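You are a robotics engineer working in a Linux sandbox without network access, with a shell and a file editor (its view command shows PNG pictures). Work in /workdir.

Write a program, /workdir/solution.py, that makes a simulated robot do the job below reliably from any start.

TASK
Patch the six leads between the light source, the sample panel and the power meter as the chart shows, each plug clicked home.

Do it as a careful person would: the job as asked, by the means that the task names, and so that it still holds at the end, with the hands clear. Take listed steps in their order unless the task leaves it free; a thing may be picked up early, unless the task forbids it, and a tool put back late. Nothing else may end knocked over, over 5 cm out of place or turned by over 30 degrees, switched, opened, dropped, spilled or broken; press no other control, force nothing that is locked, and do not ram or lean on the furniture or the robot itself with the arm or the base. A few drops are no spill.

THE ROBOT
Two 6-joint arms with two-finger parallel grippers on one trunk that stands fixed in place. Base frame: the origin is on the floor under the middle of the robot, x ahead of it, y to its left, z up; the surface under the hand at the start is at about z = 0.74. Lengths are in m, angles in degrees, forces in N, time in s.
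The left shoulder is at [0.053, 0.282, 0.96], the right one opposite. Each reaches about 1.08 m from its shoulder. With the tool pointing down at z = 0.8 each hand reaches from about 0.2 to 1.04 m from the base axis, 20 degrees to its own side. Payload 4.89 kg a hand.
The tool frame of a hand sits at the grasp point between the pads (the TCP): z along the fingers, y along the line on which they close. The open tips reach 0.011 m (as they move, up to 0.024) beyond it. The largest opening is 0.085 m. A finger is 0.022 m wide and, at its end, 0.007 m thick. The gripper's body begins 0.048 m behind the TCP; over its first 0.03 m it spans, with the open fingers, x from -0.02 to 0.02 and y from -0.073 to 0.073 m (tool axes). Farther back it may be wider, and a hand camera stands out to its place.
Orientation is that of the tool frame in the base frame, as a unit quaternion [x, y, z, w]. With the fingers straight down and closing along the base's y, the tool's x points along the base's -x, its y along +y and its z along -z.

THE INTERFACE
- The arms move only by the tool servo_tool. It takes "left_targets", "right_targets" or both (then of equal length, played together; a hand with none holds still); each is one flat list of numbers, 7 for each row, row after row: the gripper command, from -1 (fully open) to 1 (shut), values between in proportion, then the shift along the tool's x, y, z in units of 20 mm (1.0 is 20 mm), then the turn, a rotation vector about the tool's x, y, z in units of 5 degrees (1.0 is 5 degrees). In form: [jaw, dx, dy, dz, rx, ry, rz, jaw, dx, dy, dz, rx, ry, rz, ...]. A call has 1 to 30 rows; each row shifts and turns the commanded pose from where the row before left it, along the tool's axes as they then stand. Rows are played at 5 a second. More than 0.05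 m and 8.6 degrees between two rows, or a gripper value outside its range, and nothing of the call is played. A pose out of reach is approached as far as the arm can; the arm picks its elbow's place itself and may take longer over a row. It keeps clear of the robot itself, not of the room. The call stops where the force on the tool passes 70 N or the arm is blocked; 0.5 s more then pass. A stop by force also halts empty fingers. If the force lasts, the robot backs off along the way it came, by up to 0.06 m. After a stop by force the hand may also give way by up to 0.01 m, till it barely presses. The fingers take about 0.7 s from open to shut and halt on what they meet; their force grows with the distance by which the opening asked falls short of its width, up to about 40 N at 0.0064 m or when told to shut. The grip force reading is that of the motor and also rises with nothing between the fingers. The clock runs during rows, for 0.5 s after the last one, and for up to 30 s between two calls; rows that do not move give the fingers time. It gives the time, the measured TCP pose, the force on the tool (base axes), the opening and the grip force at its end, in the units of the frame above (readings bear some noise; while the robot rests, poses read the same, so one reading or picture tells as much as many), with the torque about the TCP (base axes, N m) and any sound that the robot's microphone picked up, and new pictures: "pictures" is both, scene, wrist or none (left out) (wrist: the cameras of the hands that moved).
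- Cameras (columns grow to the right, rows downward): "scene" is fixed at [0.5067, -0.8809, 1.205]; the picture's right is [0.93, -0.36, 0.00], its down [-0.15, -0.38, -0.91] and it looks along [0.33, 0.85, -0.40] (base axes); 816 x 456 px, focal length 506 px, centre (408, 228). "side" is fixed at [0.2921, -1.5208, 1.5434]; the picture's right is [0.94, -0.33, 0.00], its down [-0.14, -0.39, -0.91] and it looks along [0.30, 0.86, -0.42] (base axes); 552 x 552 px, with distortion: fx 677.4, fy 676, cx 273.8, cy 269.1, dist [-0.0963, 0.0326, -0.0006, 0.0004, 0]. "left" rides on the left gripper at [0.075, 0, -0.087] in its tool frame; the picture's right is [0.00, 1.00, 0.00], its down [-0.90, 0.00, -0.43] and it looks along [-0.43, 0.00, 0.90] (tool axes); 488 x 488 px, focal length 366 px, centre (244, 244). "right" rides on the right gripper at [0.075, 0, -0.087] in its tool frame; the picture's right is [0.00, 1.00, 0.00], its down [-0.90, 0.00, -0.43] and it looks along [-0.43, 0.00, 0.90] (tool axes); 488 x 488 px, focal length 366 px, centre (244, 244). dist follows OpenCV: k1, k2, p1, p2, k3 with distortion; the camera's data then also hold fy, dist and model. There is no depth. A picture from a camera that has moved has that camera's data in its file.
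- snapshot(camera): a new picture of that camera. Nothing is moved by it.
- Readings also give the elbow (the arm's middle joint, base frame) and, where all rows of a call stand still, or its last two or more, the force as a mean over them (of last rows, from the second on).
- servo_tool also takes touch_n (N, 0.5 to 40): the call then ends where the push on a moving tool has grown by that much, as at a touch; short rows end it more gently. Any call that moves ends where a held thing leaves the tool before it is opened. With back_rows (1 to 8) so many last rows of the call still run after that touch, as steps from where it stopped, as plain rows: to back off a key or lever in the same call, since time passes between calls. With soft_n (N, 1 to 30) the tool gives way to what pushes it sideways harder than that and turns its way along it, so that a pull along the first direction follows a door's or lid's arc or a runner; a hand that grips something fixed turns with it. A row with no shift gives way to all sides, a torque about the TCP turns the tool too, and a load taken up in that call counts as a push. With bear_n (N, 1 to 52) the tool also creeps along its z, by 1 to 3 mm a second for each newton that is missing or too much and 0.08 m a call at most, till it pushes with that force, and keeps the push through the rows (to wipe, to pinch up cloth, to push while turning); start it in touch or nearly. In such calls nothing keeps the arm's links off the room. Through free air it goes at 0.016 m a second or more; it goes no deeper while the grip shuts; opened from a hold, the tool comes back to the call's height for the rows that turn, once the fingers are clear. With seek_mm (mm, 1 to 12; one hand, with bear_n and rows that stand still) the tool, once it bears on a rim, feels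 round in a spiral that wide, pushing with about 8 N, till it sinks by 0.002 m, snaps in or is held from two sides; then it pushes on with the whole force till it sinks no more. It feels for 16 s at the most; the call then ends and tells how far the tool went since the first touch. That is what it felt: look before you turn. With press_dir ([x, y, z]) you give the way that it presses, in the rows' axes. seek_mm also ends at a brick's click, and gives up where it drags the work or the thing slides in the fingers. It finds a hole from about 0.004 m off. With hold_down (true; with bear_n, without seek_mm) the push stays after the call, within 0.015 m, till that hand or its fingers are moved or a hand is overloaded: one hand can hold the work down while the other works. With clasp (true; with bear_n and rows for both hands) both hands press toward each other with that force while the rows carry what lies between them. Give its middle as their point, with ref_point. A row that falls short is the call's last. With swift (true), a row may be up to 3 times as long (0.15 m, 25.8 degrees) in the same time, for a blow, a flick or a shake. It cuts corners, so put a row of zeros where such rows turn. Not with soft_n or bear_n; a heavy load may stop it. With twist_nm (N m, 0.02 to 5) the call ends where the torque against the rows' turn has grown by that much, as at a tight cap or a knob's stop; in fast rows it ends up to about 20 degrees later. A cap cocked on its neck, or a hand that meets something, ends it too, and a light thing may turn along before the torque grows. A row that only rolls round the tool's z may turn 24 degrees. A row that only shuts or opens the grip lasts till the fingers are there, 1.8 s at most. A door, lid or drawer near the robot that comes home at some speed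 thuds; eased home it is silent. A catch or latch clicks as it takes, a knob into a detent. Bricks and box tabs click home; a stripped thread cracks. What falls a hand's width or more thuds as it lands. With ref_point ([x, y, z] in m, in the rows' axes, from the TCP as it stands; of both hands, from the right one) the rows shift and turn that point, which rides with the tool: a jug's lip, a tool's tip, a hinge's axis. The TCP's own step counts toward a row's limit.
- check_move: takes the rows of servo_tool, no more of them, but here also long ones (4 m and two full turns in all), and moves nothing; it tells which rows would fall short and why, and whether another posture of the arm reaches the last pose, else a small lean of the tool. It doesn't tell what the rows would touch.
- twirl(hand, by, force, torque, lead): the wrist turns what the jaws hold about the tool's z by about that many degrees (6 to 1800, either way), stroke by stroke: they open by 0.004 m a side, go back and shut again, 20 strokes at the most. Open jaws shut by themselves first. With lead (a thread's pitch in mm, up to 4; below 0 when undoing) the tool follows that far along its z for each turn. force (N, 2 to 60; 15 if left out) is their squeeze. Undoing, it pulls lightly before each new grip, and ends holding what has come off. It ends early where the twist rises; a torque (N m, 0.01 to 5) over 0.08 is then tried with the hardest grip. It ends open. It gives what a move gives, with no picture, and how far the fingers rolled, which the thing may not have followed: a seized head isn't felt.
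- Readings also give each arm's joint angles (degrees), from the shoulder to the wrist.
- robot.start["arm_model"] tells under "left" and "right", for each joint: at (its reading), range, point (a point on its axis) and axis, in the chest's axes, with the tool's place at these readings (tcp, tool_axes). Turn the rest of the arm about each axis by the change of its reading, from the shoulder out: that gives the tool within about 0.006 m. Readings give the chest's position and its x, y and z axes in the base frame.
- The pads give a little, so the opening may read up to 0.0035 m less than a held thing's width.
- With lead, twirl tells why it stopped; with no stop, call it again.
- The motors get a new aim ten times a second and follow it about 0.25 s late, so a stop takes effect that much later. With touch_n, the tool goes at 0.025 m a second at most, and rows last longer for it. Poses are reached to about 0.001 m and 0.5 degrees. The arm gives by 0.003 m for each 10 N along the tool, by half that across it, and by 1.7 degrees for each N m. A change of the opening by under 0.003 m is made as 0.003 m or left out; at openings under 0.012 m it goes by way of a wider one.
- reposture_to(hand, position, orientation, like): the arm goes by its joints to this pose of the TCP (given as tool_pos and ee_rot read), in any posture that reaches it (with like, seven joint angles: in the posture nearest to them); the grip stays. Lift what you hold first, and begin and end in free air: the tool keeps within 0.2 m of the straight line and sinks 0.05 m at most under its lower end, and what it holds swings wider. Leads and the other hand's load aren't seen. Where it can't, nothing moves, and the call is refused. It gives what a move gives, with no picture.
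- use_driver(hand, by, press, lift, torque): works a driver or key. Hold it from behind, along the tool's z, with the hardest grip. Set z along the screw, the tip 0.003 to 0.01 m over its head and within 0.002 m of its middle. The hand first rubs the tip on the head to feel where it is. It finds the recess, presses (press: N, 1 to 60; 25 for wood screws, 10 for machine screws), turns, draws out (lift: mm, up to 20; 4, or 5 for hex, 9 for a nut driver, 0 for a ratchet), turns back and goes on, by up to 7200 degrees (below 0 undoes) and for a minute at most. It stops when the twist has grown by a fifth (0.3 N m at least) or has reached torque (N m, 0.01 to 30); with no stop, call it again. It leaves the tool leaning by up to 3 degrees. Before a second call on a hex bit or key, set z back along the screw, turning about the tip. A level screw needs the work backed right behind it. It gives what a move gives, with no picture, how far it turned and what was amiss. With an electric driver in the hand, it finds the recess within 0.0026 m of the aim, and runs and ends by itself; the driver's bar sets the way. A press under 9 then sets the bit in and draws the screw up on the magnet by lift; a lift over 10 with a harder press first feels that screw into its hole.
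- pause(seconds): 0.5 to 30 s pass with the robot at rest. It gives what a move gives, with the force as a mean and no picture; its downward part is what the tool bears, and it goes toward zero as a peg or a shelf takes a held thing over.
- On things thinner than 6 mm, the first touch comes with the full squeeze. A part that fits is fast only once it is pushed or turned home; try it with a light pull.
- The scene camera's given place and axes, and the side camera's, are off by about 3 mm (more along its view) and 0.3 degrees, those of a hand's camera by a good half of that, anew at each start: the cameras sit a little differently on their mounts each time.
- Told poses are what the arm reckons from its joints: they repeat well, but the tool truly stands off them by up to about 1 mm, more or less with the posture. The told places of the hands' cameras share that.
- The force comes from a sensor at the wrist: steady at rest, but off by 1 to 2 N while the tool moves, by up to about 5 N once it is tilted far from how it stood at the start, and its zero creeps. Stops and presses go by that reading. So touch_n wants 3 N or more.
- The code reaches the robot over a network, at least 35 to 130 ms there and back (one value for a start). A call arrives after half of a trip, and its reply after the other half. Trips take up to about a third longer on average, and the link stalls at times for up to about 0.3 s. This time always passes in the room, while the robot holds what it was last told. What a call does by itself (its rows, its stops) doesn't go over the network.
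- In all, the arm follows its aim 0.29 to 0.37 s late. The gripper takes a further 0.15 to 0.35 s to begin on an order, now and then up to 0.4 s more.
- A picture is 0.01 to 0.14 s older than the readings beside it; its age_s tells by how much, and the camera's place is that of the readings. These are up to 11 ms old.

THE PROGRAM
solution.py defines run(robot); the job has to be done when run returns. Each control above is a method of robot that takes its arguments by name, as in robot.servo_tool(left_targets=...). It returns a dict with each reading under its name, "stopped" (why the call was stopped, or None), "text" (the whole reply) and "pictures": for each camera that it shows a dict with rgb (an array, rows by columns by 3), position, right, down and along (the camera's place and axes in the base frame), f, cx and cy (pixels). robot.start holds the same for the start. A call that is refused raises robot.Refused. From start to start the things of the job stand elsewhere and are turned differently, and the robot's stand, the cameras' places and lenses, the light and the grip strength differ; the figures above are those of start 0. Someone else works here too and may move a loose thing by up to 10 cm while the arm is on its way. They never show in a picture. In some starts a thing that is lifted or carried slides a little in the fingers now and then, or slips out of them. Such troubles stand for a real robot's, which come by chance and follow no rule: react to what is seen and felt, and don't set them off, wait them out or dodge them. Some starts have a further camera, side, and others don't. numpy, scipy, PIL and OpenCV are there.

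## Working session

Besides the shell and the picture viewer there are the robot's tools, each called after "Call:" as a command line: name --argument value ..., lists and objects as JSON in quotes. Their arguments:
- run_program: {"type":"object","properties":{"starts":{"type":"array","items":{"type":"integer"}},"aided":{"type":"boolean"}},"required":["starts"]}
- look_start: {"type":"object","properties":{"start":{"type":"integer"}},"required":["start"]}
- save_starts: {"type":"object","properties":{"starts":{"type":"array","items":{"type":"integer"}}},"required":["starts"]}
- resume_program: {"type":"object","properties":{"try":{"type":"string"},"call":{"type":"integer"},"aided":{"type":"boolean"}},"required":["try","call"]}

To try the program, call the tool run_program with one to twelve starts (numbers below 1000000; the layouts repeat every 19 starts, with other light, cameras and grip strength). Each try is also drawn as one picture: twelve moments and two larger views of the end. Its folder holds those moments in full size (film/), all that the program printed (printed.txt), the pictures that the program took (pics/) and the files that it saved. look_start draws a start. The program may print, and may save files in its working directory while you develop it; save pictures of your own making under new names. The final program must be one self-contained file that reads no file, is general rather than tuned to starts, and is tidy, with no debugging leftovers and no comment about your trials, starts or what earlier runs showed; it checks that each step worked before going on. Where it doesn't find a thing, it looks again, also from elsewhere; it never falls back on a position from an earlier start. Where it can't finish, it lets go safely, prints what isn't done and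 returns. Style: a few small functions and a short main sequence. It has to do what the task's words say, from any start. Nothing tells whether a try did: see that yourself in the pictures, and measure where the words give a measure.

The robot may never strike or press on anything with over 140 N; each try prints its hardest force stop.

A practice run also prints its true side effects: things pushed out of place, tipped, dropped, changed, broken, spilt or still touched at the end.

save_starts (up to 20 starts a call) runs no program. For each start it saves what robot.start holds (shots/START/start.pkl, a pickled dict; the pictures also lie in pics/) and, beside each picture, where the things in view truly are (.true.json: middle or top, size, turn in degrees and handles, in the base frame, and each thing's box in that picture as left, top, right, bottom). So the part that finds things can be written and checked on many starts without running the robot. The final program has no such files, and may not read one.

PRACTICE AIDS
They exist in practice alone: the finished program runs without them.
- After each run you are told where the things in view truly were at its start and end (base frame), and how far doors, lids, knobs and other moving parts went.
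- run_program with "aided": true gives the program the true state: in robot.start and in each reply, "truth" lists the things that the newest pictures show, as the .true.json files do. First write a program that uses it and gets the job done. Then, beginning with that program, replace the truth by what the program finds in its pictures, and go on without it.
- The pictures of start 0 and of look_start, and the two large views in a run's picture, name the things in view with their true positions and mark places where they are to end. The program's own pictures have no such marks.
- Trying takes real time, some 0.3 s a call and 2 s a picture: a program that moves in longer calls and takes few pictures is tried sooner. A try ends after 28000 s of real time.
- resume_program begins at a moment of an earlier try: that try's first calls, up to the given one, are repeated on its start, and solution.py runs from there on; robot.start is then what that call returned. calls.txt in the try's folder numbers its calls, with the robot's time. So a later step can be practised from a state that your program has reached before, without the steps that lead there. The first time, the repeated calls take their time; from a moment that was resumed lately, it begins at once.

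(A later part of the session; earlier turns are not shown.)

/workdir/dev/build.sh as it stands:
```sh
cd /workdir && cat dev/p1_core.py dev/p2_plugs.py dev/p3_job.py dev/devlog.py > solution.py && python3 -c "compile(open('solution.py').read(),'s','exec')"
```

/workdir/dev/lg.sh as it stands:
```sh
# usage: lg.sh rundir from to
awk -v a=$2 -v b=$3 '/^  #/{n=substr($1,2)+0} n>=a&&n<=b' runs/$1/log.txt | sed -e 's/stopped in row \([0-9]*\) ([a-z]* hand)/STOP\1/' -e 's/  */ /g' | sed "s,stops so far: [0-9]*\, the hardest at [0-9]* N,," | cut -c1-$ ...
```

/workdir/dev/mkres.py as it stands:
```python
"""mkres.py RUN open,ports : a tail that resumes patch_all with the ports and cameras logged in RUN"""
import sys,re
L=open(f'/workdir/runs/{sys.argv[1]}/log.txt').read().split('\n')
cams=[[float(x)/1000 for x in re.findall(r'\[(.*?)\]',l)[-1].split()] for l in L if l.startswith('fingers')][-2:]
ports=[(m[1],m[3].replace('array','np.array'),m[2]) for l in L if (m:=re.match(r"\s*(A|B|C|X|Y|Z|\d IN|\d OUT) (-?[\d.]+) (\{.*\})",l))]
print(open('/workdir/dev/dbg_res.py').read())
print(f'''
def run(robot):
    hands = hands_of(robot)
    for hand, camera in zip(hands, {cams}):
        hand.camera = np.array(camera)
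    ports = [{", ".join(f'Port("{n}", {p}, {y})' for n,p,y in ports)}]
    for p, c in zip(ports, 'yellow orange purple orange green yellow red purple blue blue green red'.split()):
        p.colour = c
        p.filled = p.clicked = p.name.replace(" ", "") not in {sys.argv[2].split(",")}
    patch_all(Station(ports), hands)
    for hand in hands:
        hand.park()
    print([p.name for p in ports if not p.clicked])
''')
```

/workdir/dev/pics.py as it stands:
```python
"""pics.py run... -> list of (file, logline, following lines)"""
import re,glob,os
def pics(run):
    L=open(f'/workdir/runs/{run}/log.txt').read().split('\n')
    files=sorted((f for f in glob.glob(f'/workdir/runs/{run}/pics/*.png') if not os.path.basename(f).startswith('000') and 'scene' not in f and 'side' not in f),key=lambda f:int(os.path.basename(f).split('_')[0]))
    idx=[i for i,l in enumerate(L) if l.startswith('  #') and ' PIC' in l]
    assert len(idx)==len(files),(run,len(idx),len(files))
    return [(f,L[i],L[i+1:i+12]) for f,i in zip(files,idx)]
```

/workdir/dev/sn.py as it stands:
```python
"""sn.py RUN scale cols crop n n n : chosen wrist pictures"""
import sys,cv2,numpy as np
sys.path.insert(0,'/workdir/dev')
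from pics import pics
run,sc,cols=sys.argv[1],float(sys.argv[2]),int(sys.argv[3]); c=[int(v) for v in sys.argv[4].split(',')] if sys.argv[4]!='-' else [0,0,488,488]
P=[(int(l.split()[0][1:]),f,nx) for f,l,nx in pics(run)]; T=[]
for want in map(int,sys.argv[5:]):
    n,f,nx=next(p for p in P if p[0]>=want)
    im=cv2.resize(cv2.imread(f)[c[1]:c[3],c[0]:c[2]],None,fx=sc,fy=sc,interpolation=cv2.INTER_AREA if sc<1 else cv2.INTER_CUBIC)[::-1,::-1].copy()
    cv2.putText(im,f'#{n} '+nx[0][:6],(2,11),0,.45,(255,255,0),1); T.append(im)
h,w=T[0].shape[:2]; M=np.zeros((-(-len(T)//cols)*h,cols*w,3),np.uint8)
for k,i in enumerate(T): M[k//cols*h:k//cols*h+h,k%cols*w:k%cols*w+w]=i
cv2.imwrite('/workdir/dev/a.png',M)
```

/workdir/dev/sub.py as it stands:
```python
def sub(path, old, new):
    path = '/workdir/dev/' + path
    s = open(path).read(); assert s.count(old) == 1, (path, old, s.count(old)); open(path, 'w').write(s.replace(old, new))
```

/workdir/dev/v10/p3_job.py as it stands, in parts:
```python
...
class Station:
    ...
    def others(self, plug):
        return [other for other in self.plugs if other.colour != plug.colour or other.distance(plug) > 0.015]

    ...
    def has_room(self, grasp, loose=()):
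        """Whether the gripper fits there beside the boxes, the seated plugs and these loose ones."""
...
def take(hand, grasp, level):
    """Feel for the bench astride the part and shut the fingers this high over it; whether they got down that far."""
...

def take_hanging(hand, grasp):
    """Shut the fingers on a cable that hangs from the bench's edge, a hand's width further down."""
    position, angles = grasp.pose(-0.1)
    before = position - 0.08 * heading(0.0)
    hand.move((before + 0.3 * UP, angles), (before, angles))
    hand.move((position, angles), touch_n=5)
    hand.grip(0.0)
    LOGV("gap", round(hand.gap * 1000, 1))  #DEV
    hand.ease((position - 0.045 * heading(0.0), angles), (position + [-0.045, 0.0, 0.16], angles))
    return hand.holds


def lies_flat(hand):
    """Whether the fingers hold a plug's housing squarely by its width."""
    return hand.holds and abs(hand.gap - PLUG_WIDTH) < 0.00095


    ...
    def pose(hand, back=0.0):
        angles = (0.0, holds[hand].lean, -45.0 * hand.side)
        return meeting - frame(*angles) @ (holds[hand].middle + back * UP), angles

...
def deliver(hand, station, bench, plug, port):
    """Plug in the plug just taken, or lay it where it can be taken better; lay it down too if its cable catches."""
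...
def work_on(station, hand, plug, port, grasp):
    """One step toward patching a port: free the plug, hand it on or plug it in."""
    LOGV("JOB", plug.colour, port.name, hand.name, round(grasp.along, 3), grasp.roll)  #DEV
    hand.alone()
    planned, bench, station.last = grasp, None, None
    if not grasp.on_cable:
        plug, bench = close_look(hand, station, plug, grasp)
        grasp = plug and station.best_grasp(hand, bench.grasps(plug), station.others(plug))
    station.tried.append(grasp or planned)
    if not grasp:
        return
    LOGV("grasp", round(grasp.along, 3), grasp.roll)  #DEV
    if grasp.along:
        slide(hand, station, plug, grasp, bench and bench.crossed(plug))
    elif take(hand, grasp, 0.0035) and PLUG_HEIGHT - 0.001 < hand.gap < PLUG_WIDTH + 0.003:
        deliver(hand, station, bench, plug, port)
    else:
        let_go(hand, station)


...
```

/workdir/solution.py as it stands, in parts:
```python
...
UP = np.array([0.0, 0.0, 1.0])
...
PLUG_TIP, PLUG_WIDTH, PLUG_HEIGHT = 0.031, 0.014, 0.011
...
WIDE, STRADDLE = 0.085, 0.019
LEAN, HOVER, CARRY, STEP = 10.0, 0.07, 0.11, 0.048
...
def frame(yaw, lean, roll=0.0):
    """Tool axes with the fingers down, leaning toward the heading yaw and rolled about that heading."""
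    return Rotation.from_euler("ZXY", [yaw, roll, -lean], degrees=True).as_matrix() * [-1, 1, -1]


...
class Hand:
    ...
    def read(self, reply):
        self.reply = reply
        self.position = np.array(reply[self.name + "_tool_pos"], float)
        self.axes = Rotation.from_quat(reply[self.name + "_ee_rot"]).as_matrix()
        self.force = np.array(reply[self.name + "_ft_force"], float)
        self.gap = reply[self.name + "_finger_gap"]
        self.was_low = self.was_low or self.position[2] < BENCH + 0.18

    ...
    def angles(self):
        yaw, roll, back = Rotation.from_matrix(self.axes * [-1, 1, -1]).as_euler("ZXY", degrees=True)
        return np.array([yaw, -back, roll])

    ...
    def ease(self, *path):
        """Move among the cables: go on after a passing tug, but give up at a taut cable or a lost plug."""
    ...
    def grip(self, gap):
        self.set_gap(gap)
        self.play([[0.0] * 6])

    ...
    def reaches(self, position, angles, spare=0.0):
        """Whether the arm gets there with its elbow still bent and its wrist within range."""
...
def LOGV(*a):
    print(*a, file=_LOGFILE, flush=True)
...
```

View /workdir/dev/a.png

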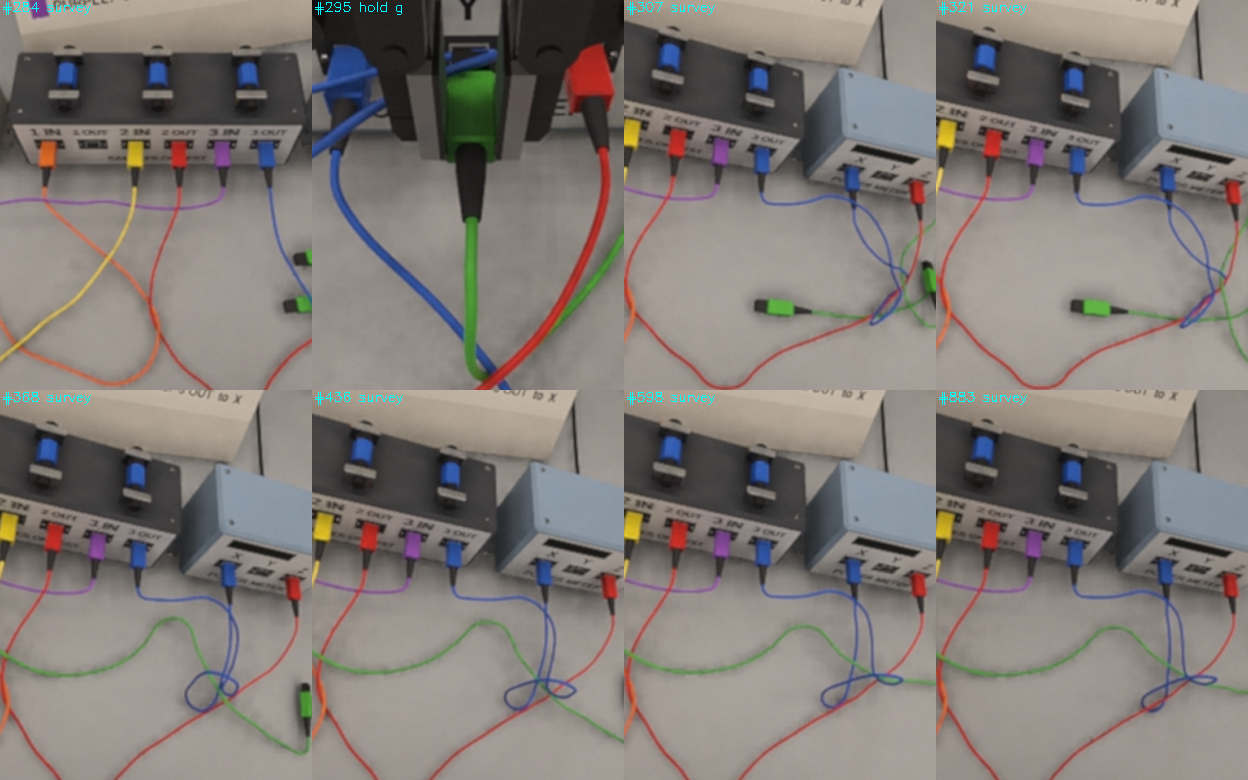

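```bash
cd /workdir; python3 dev/sn.py 033_start152 2.0 5 154,90,334,330 285 303 308 322 369 396 437 450 599 884; grep -c . runs/033_start152/log.txt; grep -h '^gap' runs/0[23]*/log.txt | awk '{printf "%d\n", $2+0.5}' | sort -n | uniq -c | tr '\n' ';'; grep -l '^gap 1[78]' runs/0[123]*/log.txt | while read f; do echo $f $(grep -c '^gap 1[78]' $f); done
```

```text
1431
     29 0;     29 1;     16 2;      3 3;      1 4;      1 5;      1 6;      1 7;    110 8;     25 9;     14 11;     47 12;    418 14;    124 15;     27 18;runs/017_start51/log.txt 1
runs/023_start76/log.txt 8
runs/033_start152/log.txt 19
```

View /workdir/dev/a.png

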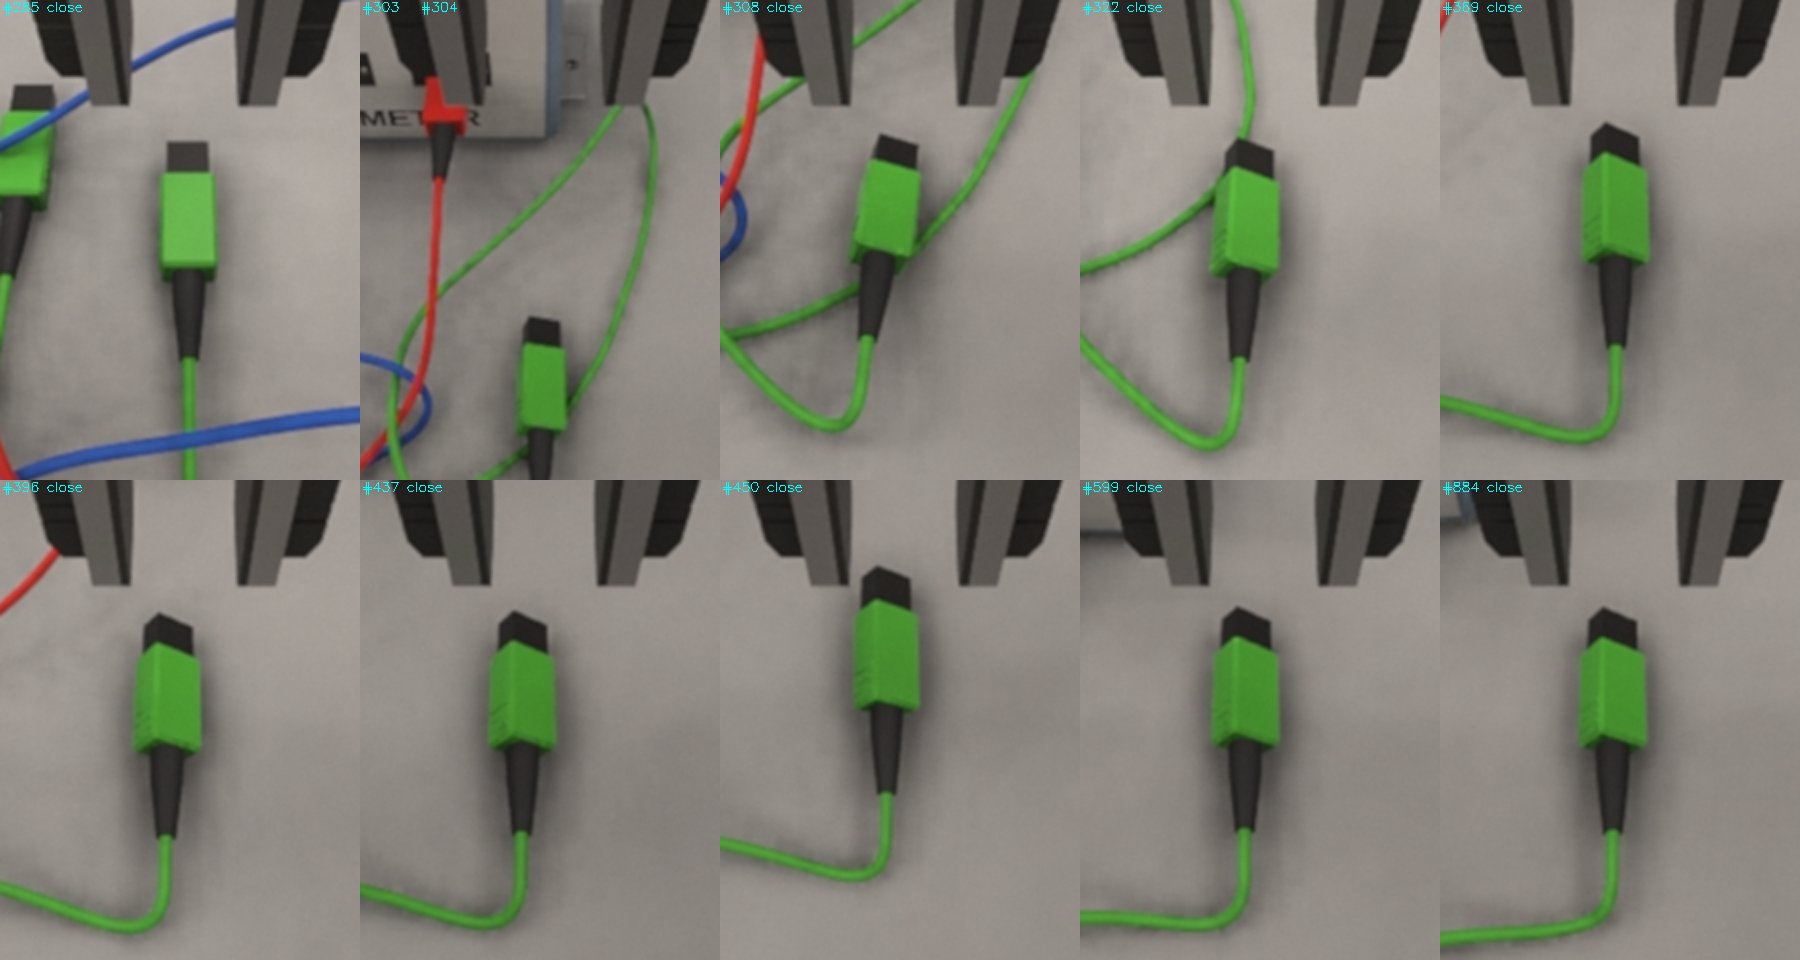

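```bash
cd /workdir/dev; python3 - <<'E'
from sub import sub
sub('p3_job.py','''def take_hanging(hand, grasp):
''','''def take_housing(hand, station, grasp):
    """Take a plug by its housing, with the fingers rolled to suit if it stands on an edge; the plug as held, or None."""
    if take(hand, grasp, 0.0035) and hand.gap > PLUG_WIDTH + 0.002:
        raised = replace(grasp.part, place=grasp.part.place + 0.0034 * UP)
        for rolled in (replace(grasp, part=raised, gap=STRADDLE + 0.002, roll=roll) for roll in (30.0, -30.0)):
            if station.has_room(rolled, station.others(raised)) and hand.reaches(*rolled.pose(HOVER)):
                LOGV("on edge", rolled.roll)  #DEV
                hand.grip(rolled.gap)
                hand.ease((hand.position - 0.04 * frame(hand.angles[0], 0.0, hand.angles[2])[:, 2], hand.angles))
                if take(hand, rolled, 0.0) and lies_flat(hand):
                    return raised
        return None
    return grasp.part if hand.holds and hand.gap > PLUG_HEIGHT - 0.001 else None


def take_hanging(hand, grasp):
''')
sub('p3_job.py','''    elif take(hand, grasp, 0.0035) and PLUG_HEIGHT - 0.001 < hand.gap < PLUG_WIDTH + 0.003:
        deliver(hand, station, bench, plug, port)
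''','''    elif held := take_housing(hand, station, grasp):
        deliver(hand, station, bench, held, port)
''')
E
cd ..; sh dev/build.sh; python3 dev/mkres.py 033_start152 Y >> solution.py; python3 -c "compile(open('solution.py').read(),'s','exec')"; sed -n 432,434p runs/033_start152/calls.txt; python3 dev/jx.py 023_start76 | cut -c1-150
```

```text
432 1258.1 s servo_tool
433 1275.5 s servo_tool
434 1276.6 s servo_tool
== 023_start76: 42 jobs, t=1343.0, All six leads are patched.
  #242 green Y r (0.79,-0.31,97 X) nose g11.5
  #270 green 1OUT r (0.75,-0.25,90) back draw tug#280(6) tug#281(7) tug#282(9) tug#283(9) tug#284(8) tug#285(9) SNAG
  #293 green 1OUT r (0.75,-0.22,88) g18.0
  #312 green 1OUT r (0.76,-0.20,86 X) boot g8.0
  #322 green 1OUT r (0.79,-0.25,84) g18.0
  #341 green 1OUT r (0.81,-0.25,82) g18.0
  #360 green 1OUT r (0.83,-0.25,81) g18.0
  #379 green 1OUT r (0.81,-0.25,80) nose/-6 g13.5
  #389 green 1OUT r (0.79,-0.25,80) nose g13.5
  #399 green 1OUT r (0.77,-0.24,80) g18.0
  #418 green 1OUT r (0.79,-0.25,80) g18.0
  #437 green 1OUT r (0.81,-0.25,78) g18.0
  #456 green 1OUT r (0.83,-0.25,78) g18.0
  #475 green 1OUT r (0.81,-0.25,77) nose/-6 g13.5
  #485 green 1OUT r (0.79,-0.25,78) nose g13.5
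  #495 green 1OUT r (0.77,-0.25,79) nose g13.5
  #505 green 1OUT r (0.79,-0.25,78) cable46 g1.5
  #515 green 1OUT r (0.74,-0.28,62) draw OK inspect A 1.0 1.0 inspect B 1.0 1.0 inspect C 1.0 1.0 inspect 1 IN 1.0 1.0 inspect 1 OUT 1.0 1.0 inspect 2
```

Call:
resume_program --try "033_start152" --call 433 --aided true

```text
start 152: the program ran to its end; ended at 1402 s after 39 calls; force stops 0; side effects: none; picture: runs/034_start152/film.png
truly, at the start (base frame, m): yellow test lead middle [0.669, 0.237, 0.742]; yellow test plug middle [0.682, 0.036, 0.745], turned -172.0 degrees; yellow test plug middle [0.705, 0.105, 0.745], turned -172.0 degrees; orange test lead middle [0.804, -0.302, 0.743]; orange test plug middle [0.814, -0.108, 0.745], turned -8.0 degrees; orange test plug middle [0.837, -0.177, 0.745], turned -8.0 degrees; purple test lead middle [0.878, 0.256, 0.742]; purple test plug middle [0.831, 0.064, 0.745], turned 170.0 degrees; purple test plug middle [0.874, 0.123, 0.745], turned 170.0 degrees; green test lead middle [0.789, -0.448, 0.742]; green test plug middle [0.751, -0.252, 0.745], turned 7.0 degrees; green test plug middle [0.791, -0.313, 0.745], turned 7.0 degrees; red test lead middle [0.76, 0.072, 0.742]; red test plug middle [0.69, -0.115, 0.745], turned 164.0 degrees; red test plug middle [0.739, -0.061, 0.745], turned 164.0 degrees; blue test lead middle [0.672, -0.422, 0.742]
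truly, at the end (base frame, m): yellow test lead middle [0.738, 0.079, 0.755]; yellow test plug middle [0.886, -0.078, 0.786], turned -90.0 degrees; yellow test plug middle [0.886, 0.206, 0.786], turned -90.0 degrees; orange test lead middle [0.762, 0.008, 0.757]; orange test plug middle [0.886, 0.161, 0.786], turned -90.0 degrees; orange test plug middle [0.886, 0.01, 0.786], turned -90.0 degrees; purple test lead middle [0.846, 0.062, 0.78]; purple test plug middle [0.885, -0.166, 0.786], turned -92.0 degrees; purple test plug middle [0.886, 0.118, 0.786], turned -90.0 degrees; green test lead middle [0.806, -0.203, 0.766]; green test plug middle [0.886, -0.034, 0.786], turned -90.0 degrees; green test plug middle [0.885, -0.362, 0.786], turned -90.0 degrees; red test lead middle [0.75, -0.226, 0.754]; red test plug middle [0.885, -0.406, 0.786], turned -90.0 degrees; red test plug middle [0.885, -0.122, 0.786], turned -90.0 degrees; blue test lead middle [0.805, -0.286, 0.777]
[]
```

```bash
cd /workdir; sh dev/lg.sh 034_start152 1 45 170
```

```text
 #1 t=1276.5 r n=1 p=[ 0.7142 -0.1001 1.1101] a=[-0.2 0.5 0.1] f=[-0.2 1. -0.7] g=85.2 
 #2 t=1277.6 r n=2 p=[ 0.7147 -0.1002 1.1096] a=[-0.2 0.3 0.1] f=[-0.2 0.7 -0.5] g=85.2 PIC 
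 #3 t=1279.3 r n=3 p=[ 0.7146 -0.1003 1.1105] a=[ 0.3 0.2 -22.1] f=[-0.1 1. -1.1] g=85.2 
 #4 t=1280.3 r n=2 p=[ 0.7147 -0.1004 1.1104] a=[ 0.3 0.2 -22.1] f=[ 0. 1. -1.2] g=85.2 PIC 
survey g(0.769,-0.456,-4,0.5)
JOB green Y right 0.0 -0.0
 #5 t=1284.0 r n=13 p=[ 0.7639 -0.4553 0.8343] a=[-4.2 9.5 0.2] f=[-0.5 1.1 0. ] g=18.8 PIC 
close (0.7707,-0.4527,-4.2,0.85,False)
grasp 0.0 -0.0
 #6 t=1285.6 r n=3 p=[ 0.7668 -0.4524 0.7859] a=[-4.1 10.3 0. ] f=[ 0. 1.7 -0.1] g=18.8 
 #7 t=1287.4 r n=1 p=[ 0.7663 -0.4522 0.7664] a=[-4.2 9.8 0.1] f=[-0.3 1.6 -0.1] g=18.8 {'touch_n': 4} STOP1: TOUCH 
touch 1.1
 #8 t=1288.2 r n=1 p=[ 0.767 -0.4528 0.7681] a=[-4.3 10.1 -0.7] f=[-0.3 1.4 -0.5] g=18.8 
 #9 t=1289.7 r n=1 p=[ 0.7668 -0.4526 0.7683] a=[-4.3 10.1 -0.7] f=[-0.8 1.4 -0.7] g=18.0 
gap 18.0
on edge 30.0
 #10 t=1291.0 r n=1 p=[ 0.7668 -0.4526 0.7683] a=[-4.3 10.1 -0.7] f=[-0.7 1.6 -0.7] g=21.6 
 #11 t=1293.3 r n=2 p=[ 0.7667 -0.4523 0.8086] a=[-4.3 10.1 -0.7] f=[-0.6 1.4 -0.9] g=21.6 {'touch_n': 9.0} 
 #12 t=1295.0 r n=5 p=[ 0.7625 -0.5047 0.8403] a=[-4.4 10.1 30.2] f=[-0.5 2. -0.4] g=21.6 
 #13 t=1299.4 r n=2 p=[ 0.7661 -0.4635 0.7705] a=[-3.9 10.1 30.3] f=[-0.4 1.1 0.9] g=21.2 {'touch_n': 4} STOP2: TOUCH 
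touch -0.1
 #14 t=1300.2 r n=1 p=[ 0.7653 -0.4635 0.7707] a=[-4.4 10. 29.7] f=[-0.6 1. 2.1] g=21.2 
 #15 t=1301.5 r n=1 p=[ 0.765 -0.4634 0.7698] a=[-4.4 10. 29.7] f=[-1. 1.2 0.5] g=14.4 
gap 14.4
 #16 t=1305.4 r n=3 p=[ 0.7654 -0.4632 0.8498] a=[-4.4 10. 29.7] f=[-0.3 0.6 -0.9] g=14.4 {'touch_n': 9.0} 
 #17 t=1310.6 r n=4 p=[ 0.814 -0.3623 0.8503] a=[-0.6 10.1 -0.1] f=[-0.7 0.8 -0.5] g=14.4 {'touch_n': 9.0} 
 #18 t=1312.6 r n=1 p=[ 0.8395 -0.3615 0.8289] a=[-0.5 10.1 0. ] f=[-0.4 1. -0.4] g=14.4 {'touch_n': 9.0} 
 #19 t=1313.6 r n=2 p=[ 0.8396 -0.3617 0.8289] a=[-0.6 9.6 0.2] f=[-0.1 1.3 -0.4] g=14.4 PIC 
hold green [282.7 338.3] [-1.6481 -0.7692 0.3376] [0.1581 0.2213] foreign 0.000 blunt 0.00
 #20 t=1317.7 r n=16 p=[ 0.872 -0.3624 0.8109] a=[-0.1 10.4 0. ] f=[-1.6 0.9 -1. ] g=14.4 {'touch_n': 12} STOP16: TOUCH 
fed 1.0
 #21 t=1325.8 r n=3 p=[ 0.8784 -0.3614 0.8115] a=[-0.2 9.1 -2.4] f=[-1.7 1. -1.7] g=14.4 {'bear_n': 10, 'seek_mm': 4} the right tool went since the first touch: [0.0063, 
sought 6.8
 #22 t=1327.3 r n=4 p=[ 0.8829 -0.3622 0.8109] a=[-0.5 9.4 -0.2] f=[-18.6 2. 2.3] g=14.4 {'touch_n': 40} heard: snap snap
pushed Y snap 11.5
 #23 t=1328.2 r n=1 p=[ 0.8826 -0.3622 0.8106] a=[-0.6 10. -0.2] f=[-1. 1.7 -1.3] g=14.4 
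 #24 t=1329.5 r n=1 p=[ 0.8826 -0.3622 0.8106] a=[-0.6 10.1 -0.2] f=[-0.7 1.3 -0.5] g=21.2 
 #25 t=1332.1 r n=2 p=[ 0.8827 -0.3622 0.8607] a=[-0.6 10.1 -0.2] f=[-0.8 1.6 -1.1] g=21.2 {'touch_n': 9.0} 
 #26 t=1335.3 r n=2 p=[ 0.842 -0.3627 0.9091] a=[-0.6 10.1 -0.2] f=[-0.1 1.6 -1.5] g=21.2 {'touch_n': 9.0} 
 #27 t=1336.5 r n=2 p=[ 0.8419 -0.3626 0.9091] a=[-0.6 10.1 -0.2] f=[-0.4 1.6 -1.1] g=21.2 PIC 
 #28 t=1337.4 r n=1 p=[ 0.8419 -0.3626 0.9091] a=[-0.6 10.1 -0.2] f=[-0.5 1.5 -1. ] g=21.2 {'touch_n': 9.0} 
 #29 t=1352.5 r n=11 p=[ 0.5803 -0.5812 1.0291] a=[0.1 0.2 0.3] f=[ 0.1 1.5 -0.4] g=21.2 {'touch_n': 9.0} 
 #30 t=1355.4 l n=11 p=[0.8355 0.1623 0.9061] a=[ 0.2 25. 0.3] f=[1.9 1. 0.4] g=85.2 PIC 
inspect A 0.05
inspect B -0.03
inspect C 0.1
 #31 t=1357.7 l n=7 p=[ 0.8347 -0.0338 0.9064] a=[-0.4 25.1 -0.3] f=[2.1 0.9 0.2] g=85.2 PIC 
inspect 1 IN -0.26
inspect 1 OUT -0.28
inspect 2 IN -0.43
 #32 t=1358.8 l n=1 p=[ 0.8348 -0.0336 0.9065] a=[-0.3 25.1 -0.3] f=[1.8 0.5 0.3] g=85.2 {'touch_n': 9.0} 
 #33 t=1380.8 l n=16 p=[0.5791 0.4189 1.0309] a=[ 0.1 -0.1 0. ] f=[1.3 0.5 0.2] g=85.2 {'touch_n': 9.0} 
 #34 t=1384.1 r n=13 p=[ 0.8346 -0.1659 0.904 ] a=[ 0.2 25. -0.2] f=[-1.2 2.6 -1.3] g=85.2 PIC 
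inspect 2 OUT -0.19
inspect 3 IN 0.14
inspect 3 OUT -0.29
 #35 t=1386.4 r n=7 p=[ 0.835 -0.3624 0.9066] a=[-0.2 25.1 0. ] f=[-1.2 2.7 -0.3] g=85.2 PIC 
inspect X -0.35
inspect Y -0.47
inspect Z -0.49
 #36 t=1387.5 r n=1 p=[ 0.8349 -0.3625 0.9068] a=[-0.2 25.1 0. ] f=[-0.7 2.8 -0.6] g=85.2 {'touch_n': 9.0} 
 #37 t=1402.4 r n=11 p=[ 0.5807 -0.5799 1.0307] a=[-0. -0.2 0. ] f=[-0.2 1.7 -0.6] g=85.2 {'touch_n': 9.0} 
```

```bash
cd /workdir; ls; ls dev; wc -l dev/p?_*.py solution.py; cat dev/final.sh; cat dev/build.sh
```

```text
dev
pics
runs
shots
solution.py
start0
a.png
all.py
b.png
build.sh
dbg_pull.py
dbg_res.py
dbg_tail.py
dbg_x.py
devlog.py
feeds.py
final.sh
g.py
js.sh
jx.py
jx.sh
lg.sh
lib0.py
m0.png
m1.png
m2.png
m3.png
m4.png
mkres.py
mo.py
mont.py
off.py
p1_core.py
p2_plugs.py
p3_job.py
pic.py
pics.py
sheet.py
sheet2.py
sheet3.py
sheet4.py
sm.py
sn.py
sub.py
sweeps.py
t1.py
t10.py
t11.py
t12.py
t13.py
t14.py
t15.py
t16.py
t17.py
t18.py
t19.py
t2.py
t20.py
t21.py
t22.py
t23.py
t24.py
t25.py
t26.py
t27.py
t28.py
t29.py
t3.py
t4.py
t5.py
t6.py
t7.py
t8.py
t9.py
tr.py
truth.py
v1
v10
v2
v3
v4
v5
v6
v7
v8
v9
   330 dev/p1_core.py
   248 dev/p2_plugs.py
   625 dev/p3_job.py
  1248 solution.py
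  2451 total
cd /workdir && cat dev/p1_core.py dev/p2_plugs.py dev/p3_job.py | grep -v '#DEV$' > solution.py && python3 -c "compile(open('solution.py').read(),'s','exec')"
cd /workdir && cat dev/p1_core.py dev/p2_plugs.py dev/p3_job.py dev/devlog.py > solution.py && python3 -c "compile(open('solution.py').read(),'s','exec')"
```

```bash
cd /workdir; cat dev/p1_core.py
```

```text
"""Patch six fibre leads between the light source, the sample panel and the power meter as the chart shows.

The hand cameras find the sockets and read the chart. Then, step by step, the bench is looked over and one plug is
freed, handed on or plugged in, until every port has clicked. At the end all seated plugs are checked by sight.
"""
from contextlib import suppress
from dataclasses import dataclass, replace

import cv2
import numpy as np
from scipy.ndimage import map_coordinates
from scipy.optimize import least_squares, minimize
from scipy.spatial.transform import Rotation

PORT_NAMES = ["A", "B", "C", "1 IN", "1 OUT", "2 IN", "2 OUT", "3 IN", "3 OUT", "X", "Y", "Z"]
HUES = {"red": (2, 10), "orange": (23, 11), "yellow": (53, 15),
        "green": (108, 30), "blue": (221, 20), "purple": (279, 25)}  # middle and half width, degrees
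UP = np.array([0.0, 0.0, 1.0])

# Sizes of the equipment (m). Places along a plug count from its middle toward its tip.
BENCH, BENCH_DEPTH, BOX_HEIGHT = 0.74, 0.27, 0.112
PORT_HEIGHT, PORT_PITCH, PLATE = 0.046, 0.044, (0.030, 0.018)
PLUG_TIP, PLUG_WIDTH, PLUG_HEIGHT = 0.031, 0.014, 0.011
HOME_GAP = 0.0012  # between a plate and the housing of a plug that is home

# The gripper (m, degrees).
FINGERTIP, FINGER_HALF, FINGER_THICK = 0.0237, 0.011, 0.007
FINGER_MARK = np.array([0.0064, 0.0, 0.0169])  # the middle of the open fingers' outline, in tool axes
WIDE, STRADDLE = 0.085, 0.019
LEAN, HOVER, CARRY, STEP = 10.0, 0.07, 0.11, 0.048
# Its outline astride a plug: height over the fingertips, half depth and half width; then its wrist and camera.
OUTLINE = np.array([(0.0, 0.011, 0.017), (0.042, 0.013, 0.036), (0.055, 0.02, 0.047),
                    (0.095, 0.02, 0.069), (0.107, 0.02, 0.069)])
GRIPPER = np.array([(x, y, FINGERTIP - height) for height in np.arange(0.0, 0.107, 0.005)
                    for deep, wide in [[np.interp(height, OUTLINE[:, 0], size) for size in OUTLINE.T[1:]]]
                    for x in np.linspace(-deep, deep, 3) for y in np.linspace(-wide, wide, 9)]
                   + [(x, y, FINGERTIP - height)
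                      for x, height in ((-0.037, 0.093), (0.037, 0.093), (-0.056, 0.108), (0.1, 0.108))
                      for y in (-0.025, 0.025)])

SNAG = 9.0  # N: a cable that pulls this hard is caught somewhere
TILTS = [(-90.0, 0.0, 55.0), (90.0, 0.0, -55.0), (0.0, 55.0, 0.0)]  # either finger uppermost, then both level
MOST_TRIES, MOST_STEPS = 45, 130  # for each lead; in all


class Stuck(Exception):
    """The job cannot be carried on."""


class Interrupted(Exception):
    """A move was refused, or stopped where nothing should have been in its way."""

    def __init__(self, hand, reason):
        super().__init__(reason)
        self.hand = hand


def heading(yaw):
    return np.array([np.cos(np.radians(yaw)), np.sin(np.radians(yaw)), 0.0])


def wrap(angle):
    return (angle + 180.0) % 360.0 - 180.0


def frame(yaw, lean, roll=0.0):
    """Tool axes with the fingers down, leaning toward the heading yaw and rolled about that heading."""
    return Rotation.from_euler("ZXY", [yaw, roll, -lean], degrees=True).as_matrix() * [-1, 1, -1]


# ---------------------------------------------------------------- moving

class Hand:
    def __init__(self, robot, name):
        self.robot, self.name = robot, name
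        self.side = 1 if name == "left" else -1
        self.home = np.array([0.58, 0.50 * self.side - 0.08, 1.03])
        self.jaw, self.heard, self.other, self.was_low = -1.0, "", None, False
        self.read(robot.start)
        self.camera = (robot.start["pictures"][name]["position"] - self.position) @ self.axes  # in tool axes

    def read(self, reply):
        self.reply = reply
        self.position = np.array(reply[self.name + "_tool_pos"], float)
        self.axes = Rotation.from_quat(reply[self.name + "_ee_rot"]).as_matrix()
        self.force = np.array(reply[self.name + "_ft_force"], float)
        self.gap = reply[self.name + "_finger_gap"]
        self.was_low = self.was_low or self.position[2] < BENCH + 0.18

    @property
    def angles(self):
        yaw, roll, back = Rotation.from_matrix(self.axes * [-1, 1, -1]).as_euler("ZXY", degrees=True)
        return np.array([yaw, -back, roll])

    @property
    def shut(self):
        return self.jaw > 0.99

    @property
    def holds(self):
        return self.shut and self.gap > 0.0003

    @property
    def parked(self):
        return np.linalg.norm(self.position - self.home) < 0.02

    def set_gap(self, gap):
        """The opening that the next rows ask for."""
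        self.jaw = 1.0 - 2.0 * min(gap, WIDE) / WIDE

    def play(self, rows, picture=False, **options):
        """Play rows of (shift, turn). Only a call that feels its way may stop early."""
        for first in range(0, len(rows), 30):
            flat = [float(v) for row in rows[first:first + 30] for v in (self.jaw, *row)]
            shown = "wrist" if picture and first + 30 >= len(rows) else "none"
            try:
                self.read(self.robot.servo_tool(**{self.name + "_targets": flat}, pictures=shown, **options))
            except self.robot.Refused as refusal:
                raise Interrupted(self, refusal) from refusal
            LOG(self, len(rows), options)  #DEV
            self.heard += str(self.reply.get("heard", ""))
            if self.reply["stopped"] and options:
                return
            if self.reply["stopped"]:
                raise Interrupted(self, self.reply["stopped"])

    def rows(self, path, step=STEP):
        """Rows along straight lines through poses given as (position, (yaw, lean[, roll]))."""
        rows, here = [], np.r_[self.position, self.angles]
        for position, angles in path:
            there = np.r_[position, angles, 0.0][:6]
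            change = there - here
            count = int(max(np.linalg.norm(change[:3]) / step, np.abs(change[3:]).sum() / 8.4)) + 1
            for k in range(count):
                before, after = (frame(*(here + change * i / count)[3:]) for i in (k, k + 1))
                turn = Rotation.from_matrix(before.T @ after).as_rotvec(degrees=True)
                rows.append([*(change[:3] / count @ before / 0.02), *(turn / 5.0)])
            here = there
        return rows

    def move(self, *path, step=STEP, **options):
        self.play(self.rows(path, step), **options)

    def shift(self, by, **options):
        self.move((self.position + by, self.angles), **options)

    def ease(self, *path):
        """Move among the cables: go on after a passing tug, but give up at a taut cable or a lost plug."""
        slack, held = self.force, self.holds
        for pose in path:
            for _ in range(6):
                self.move(pose, step=0.035, touch_n=SNAG)
                amiss = held and not self.holds or np.linalg.norm(self.force - slack) > SNAG
                if amiss or not self.reply["stopped"]:
                    break
            if amiss or self.reply["stopped"]:
                raise Interrupted(self, self.reply["stopped"] or "the cable is taut or the plug is lost")

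    def rise(self, *path):
        """Leave the bench; a hand that has been down among the cables feels on its way whether one holds it back."""
        (self.ease if self.was_low else self.move)(*path)
        self.was_low = False

    def grip(self, gap):
        self.set_gap(gap)
        self.play([[0.0] * 6])

    def look(self, *path):
        """Move, come to rest and take a picture with the hand's camera."""
        self.play(self.rows(path) + [[0.0] * 6] * 2, picture=True)
        pictures = self.reply.get("pictures") or self.robot.snapshot(camera=self.name)["pictures"]
        return View(pictures[self.name], self.position + self.axes @ self.camera)

    def snared(self):
        """Whether the hand's camera shows a cable across one of the half open fingers."""
        view = self.look()
        edges = np.array([(FINGER_HALF, side * (self.gap / 2 + 0.003), along)
                          for side in (-1, 1) for along in np.arange(-0.022, 0.018, 0.001)])
        return view.share(vividness(view.rgb), self.position + edges @ self.axes.T) > 0.02

    def reaches(self, position, angles, spare=0.0):
        """Whether the arm gets there with its elbow still bent and its wrist within range."""
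        along = frame(*angles)[:, 2]
        wrist = position - 0.242 * along - [0.06, 0.42 * self.side, 0.96]
        radius = np.sqrt(max(wrist[0] ** 2 + wrist[1] ** 2 - 0.134 ** 2, 1e-4))
        bearing = np.degrees(np.arctan2(wrist[1], wrist[0]) + self.side * np.arctan2(0.134, radius))
        link = np.cross(along, heading(bearing + 90.0))
        link *= 0.1 / np.linalg.norm(link)
        stretch = np.hypot(radius - link @ heading(bearing), wrist[2] - link[2])
        return stretch < 0.80 - spare and max(abs(angles[0] - bearing) - 10.0, abs(angles[0])) < 153.0 - 500.0 * spare

    def park(self):
        if not self.parked:
            raised = np.r_[self.position[:2], max(self.position[2], 0.90)]
            self.rise((raised, self.angles), (self.home, (0.0, 0.0)))

    def alone(self):
        """This hand, once the other is out of its way."""
        self.other.park()
        return self


# ---------------------------------------------------------------- seeing

class View:
    """A hand camera's picture, balanced so that grey things are grey, and its geometry."""

    def __init__(self, picture, eye):
        self.eye, self.axes = eye, np.array([picture[key] for key in ("right", "down", "along")], float)
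        self.focal, self.middle = picture["f"], np.array([picture["cx"], picture["cy"]]) - 0.5
        rgb = cv2.GaussianBlur(np.asarray(picture["rgb"], np.float32), (0, 0), 0.6)
        grey = (rgb.min(2) > 0.75 * rgb.max(2)) & (rgb.min(2) > 0.8 * np.median(rgb))
        self.rgb = rgb / np.median(rgb[grey] if grey.any() else rgb, axis=0)

    def pixels(self, points):
        seen = (points - self.eye) @ self.axes.T
        return seen[..., :2] / np.maximum(seen[..., 2:], 1e-3) * self.focal + self.middle

    def share(self, layer, points):
        """The mean of a layer of the picture where these points appear."""
        return map_coordinates(layer, self.pixels(points).T[::-1], order=1).mean()

    def rays(self, pixels):
        return (pixels - self.middle) / self.focal @ self.axes[:2] + self.axes[2]

    def meet(self, pixels, point, normal):
        """Where the rays of these pixels meet a plane."""
        rays = self.rays(pixels)
        return self.eye + rays * ((point - self.eye) @ normal / (rays @ normal))[..., None]


def vividness(rgb):
    """How much (0 to 1) each pixel shows a colour rather than grey."""
    _, saturation, value = cv2.split(cv2.cvtColor(rgb, cv2.COLOR_RGB2HSV))
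    return np.clip((saturation - 0.17) / 0.15, 0, 1) * np.clip((saturation * value - 0.08) / 0.08, 0, 1)


def colour_maps(rgb):
    """How much (0 to 1) each pixel shows each lead's colour."""
    hue, vivid = cv2.cvtColor(rgb, cv2.COLOR_RGB2HSV)[..., 0], vividness(rgb)
    return {name: vivid * (np.abs(wrap(hue - middle)) < width) for name, (middle, width) in HUES.items()}


def falling_edge(profile):
    """Where a run of brightness values drops most steeply."""
    drop = np.maximum(-np.diff(profile), 1e-6)
    peak = int(np.argmax(np.convolve(drop, np.ones(3), "same")))
    near = np.arange(max(peak - 2, 0), min(peak + 3, len(drop)))
    return near @ drop[near] / drop[near].sum() + 0.5


def calibrate(hand, views):
    """Correct the told place of the hand's camera by where its last views show the wide open fingers."""
    grey, view = np.max([view.rgb.mean(2) for view in views], axis=0).clip(0, 0.85), views[-1]
    tips, insides = [], []
    for image in (grey, grey[:, ::-1]):
        column = int(140 - falling_edge(image[330:352, 140:95:-1].mean(0)))
        tips.append(280 + falling_edge(image[280:318, column - 18:column - 10].mean(1)))
        insides.append(140 - falling_edge(image[int(tips[-1]) + 38:int(tips[-1]) + 47, 140:95:-1].mean(0)))
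    left, right = insides[0], grey.shape[1] - 1 - insides[1]
    depth = WIDE * view.focal / (right - left)
    slopes = (np.array([(left + right) / 2, np.mean(tips)]) - view.middle) / view.focal
    seen = np.r_[slopes * [depth, depth - 0.009], depth]
    shift = view.axes @ (hand.position + hand.axes @ FINGER_MARK - view.eye) - seen
    LOGV("fingers", np.round(tips, 1), round(left, 1), round(right, 1), (hand.camera + shift @ view.axes @ hand.axes) * 1000)  #DEV
    if abs(tips[0] - tips[1]) < 2.5 and np.abs(shift).max() < 0.010:
        hand.camera = hand.camera + shift @ view.axes @ hand.axes
        for view in views:
            view.eye = view.eye + shift @ view.axes


def find_plates(view):
    """Pixels and rough places of the dark plates that surround the sockets."""
    grey = view.rgb.mean(2)
    dark = grey < 0.6 * cv2.morphologyEx(grey, cv2.MORPH_CLOSE, np.ones((45, 45)))
    dark = cv2.morphologyEx(dark.astype(np.uint8), cv2.MORPH_CLOSE, np.ones((2, 2)))
    found = []
    for outline in cv2.findContours(dark, cv2.RETR_LIST, cv2.CHAIN_APPROX_NONE)[0]:
        area, moments = -cv2.contourArea(outline, True), cv2.moments(outline)
        if area < 150 or area < 0.85 * cv2.contourArea(cv2.convexHull(outline)):
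            continue
        pixel = np.array([moments["m10"], moments["m01"]]) / moments["m00"] - 1.0
        if view.rays(pixel)[2] > -0.15 or outline.min() < 2 or outline.max() > grey.shape[0] - 3:
            continue
        place = view.meet(pixel, UP * (BENCH + PORT_HEIGHT), UP)
        size = np.ptp(view.meet(outline[:, 0].astype(float), place, heading(0.0)), axis=0)[1:]
        if np.all(np.abs(size / PLATE - 1) < (0.2, 0.25)):
            found.append((pixel, place))
    return found


def find_sockets(view):
    """Places of the sockets that a view shows in runs of three; their spacing gives the distance."""
    def places(pose):
        return pose[:3] + np.outer([1, 0, -1], PORT_PITCH * heading(pose[3] + 90.0))

    plates, found = sorted(find_plates(view), key=lambda plate: -plate[1][1]), []
    for run in zip(plates, plates[1:], plates[2:]):
        pixels, rough = (np.array(values) for values in zip(*run))
        fit = least_squares(lambda pose: (view.pixels(places(pose)) - pixels).ravel(), np.r_[rough[1], 0.0],
                            x_scale=[0.001, 0.001, 0.001, 1.0])
        if np.abs(fit.fun).max() < 1.0 and np.linalg.norm(fit.x[:3] - rough[1]) < 0.02:
            found += list(places(fit.x))
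    return found


def read_chart(view):
    """The colours of the lines that end at the chart's twelve port marks, from A to Z, or None."""
    value = view.rgb.max(2)
    mark = value < 0.5 * cv2.morphologyEx(value, cv2.MORPH_CLOSE, np.ones((15, 15)))
    beyond = np.any([np.roll(mark, -rows, axis=0) for rows in (2, 3, 4)], axis=0)  # the picture is upside down
    ends, names = [], []
    for name, colour in colour_maps(view.rgb).items():
        line = cv2.morphologyEx((colour > 0.7).astype(np.uint8), cv2.MORPH_OPEN, np.ones((7, 1)))
        tips = cv2.dilate(line & beyond, np.ones((5, 5)))
        middles = cv2.connectedComponentsWithStats(tips)[3][1:]
        ends += list(middles)
        names += [name] * len(middles)
    ends = np.reshape(ends, (-1, 2))
    for first in ends:
        for last in ends[ends[:, 0] < first[0] - 120]:
            slope = (last[1] - first[1]) / (last[0] - first[0])
            off = np.abs(ends[:, 1] - first[1] - slope * (ends[:, 0] - first[0]))
            row = np.flatnonzero((off < 3.5) & (ends[:, 0] <= first[0]) & (ends[:, 0] >= last[0]))
            row = row[np.argsort(-ends[row, 0])]
            colours = [names[i] for i in row]
            if sorted(colours) == sorted(2 * list(HUES)) and set(np.argsort(np.diff(ends[row, 0]))[:2]) == {2, 8}:
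                return colours
    return None
```

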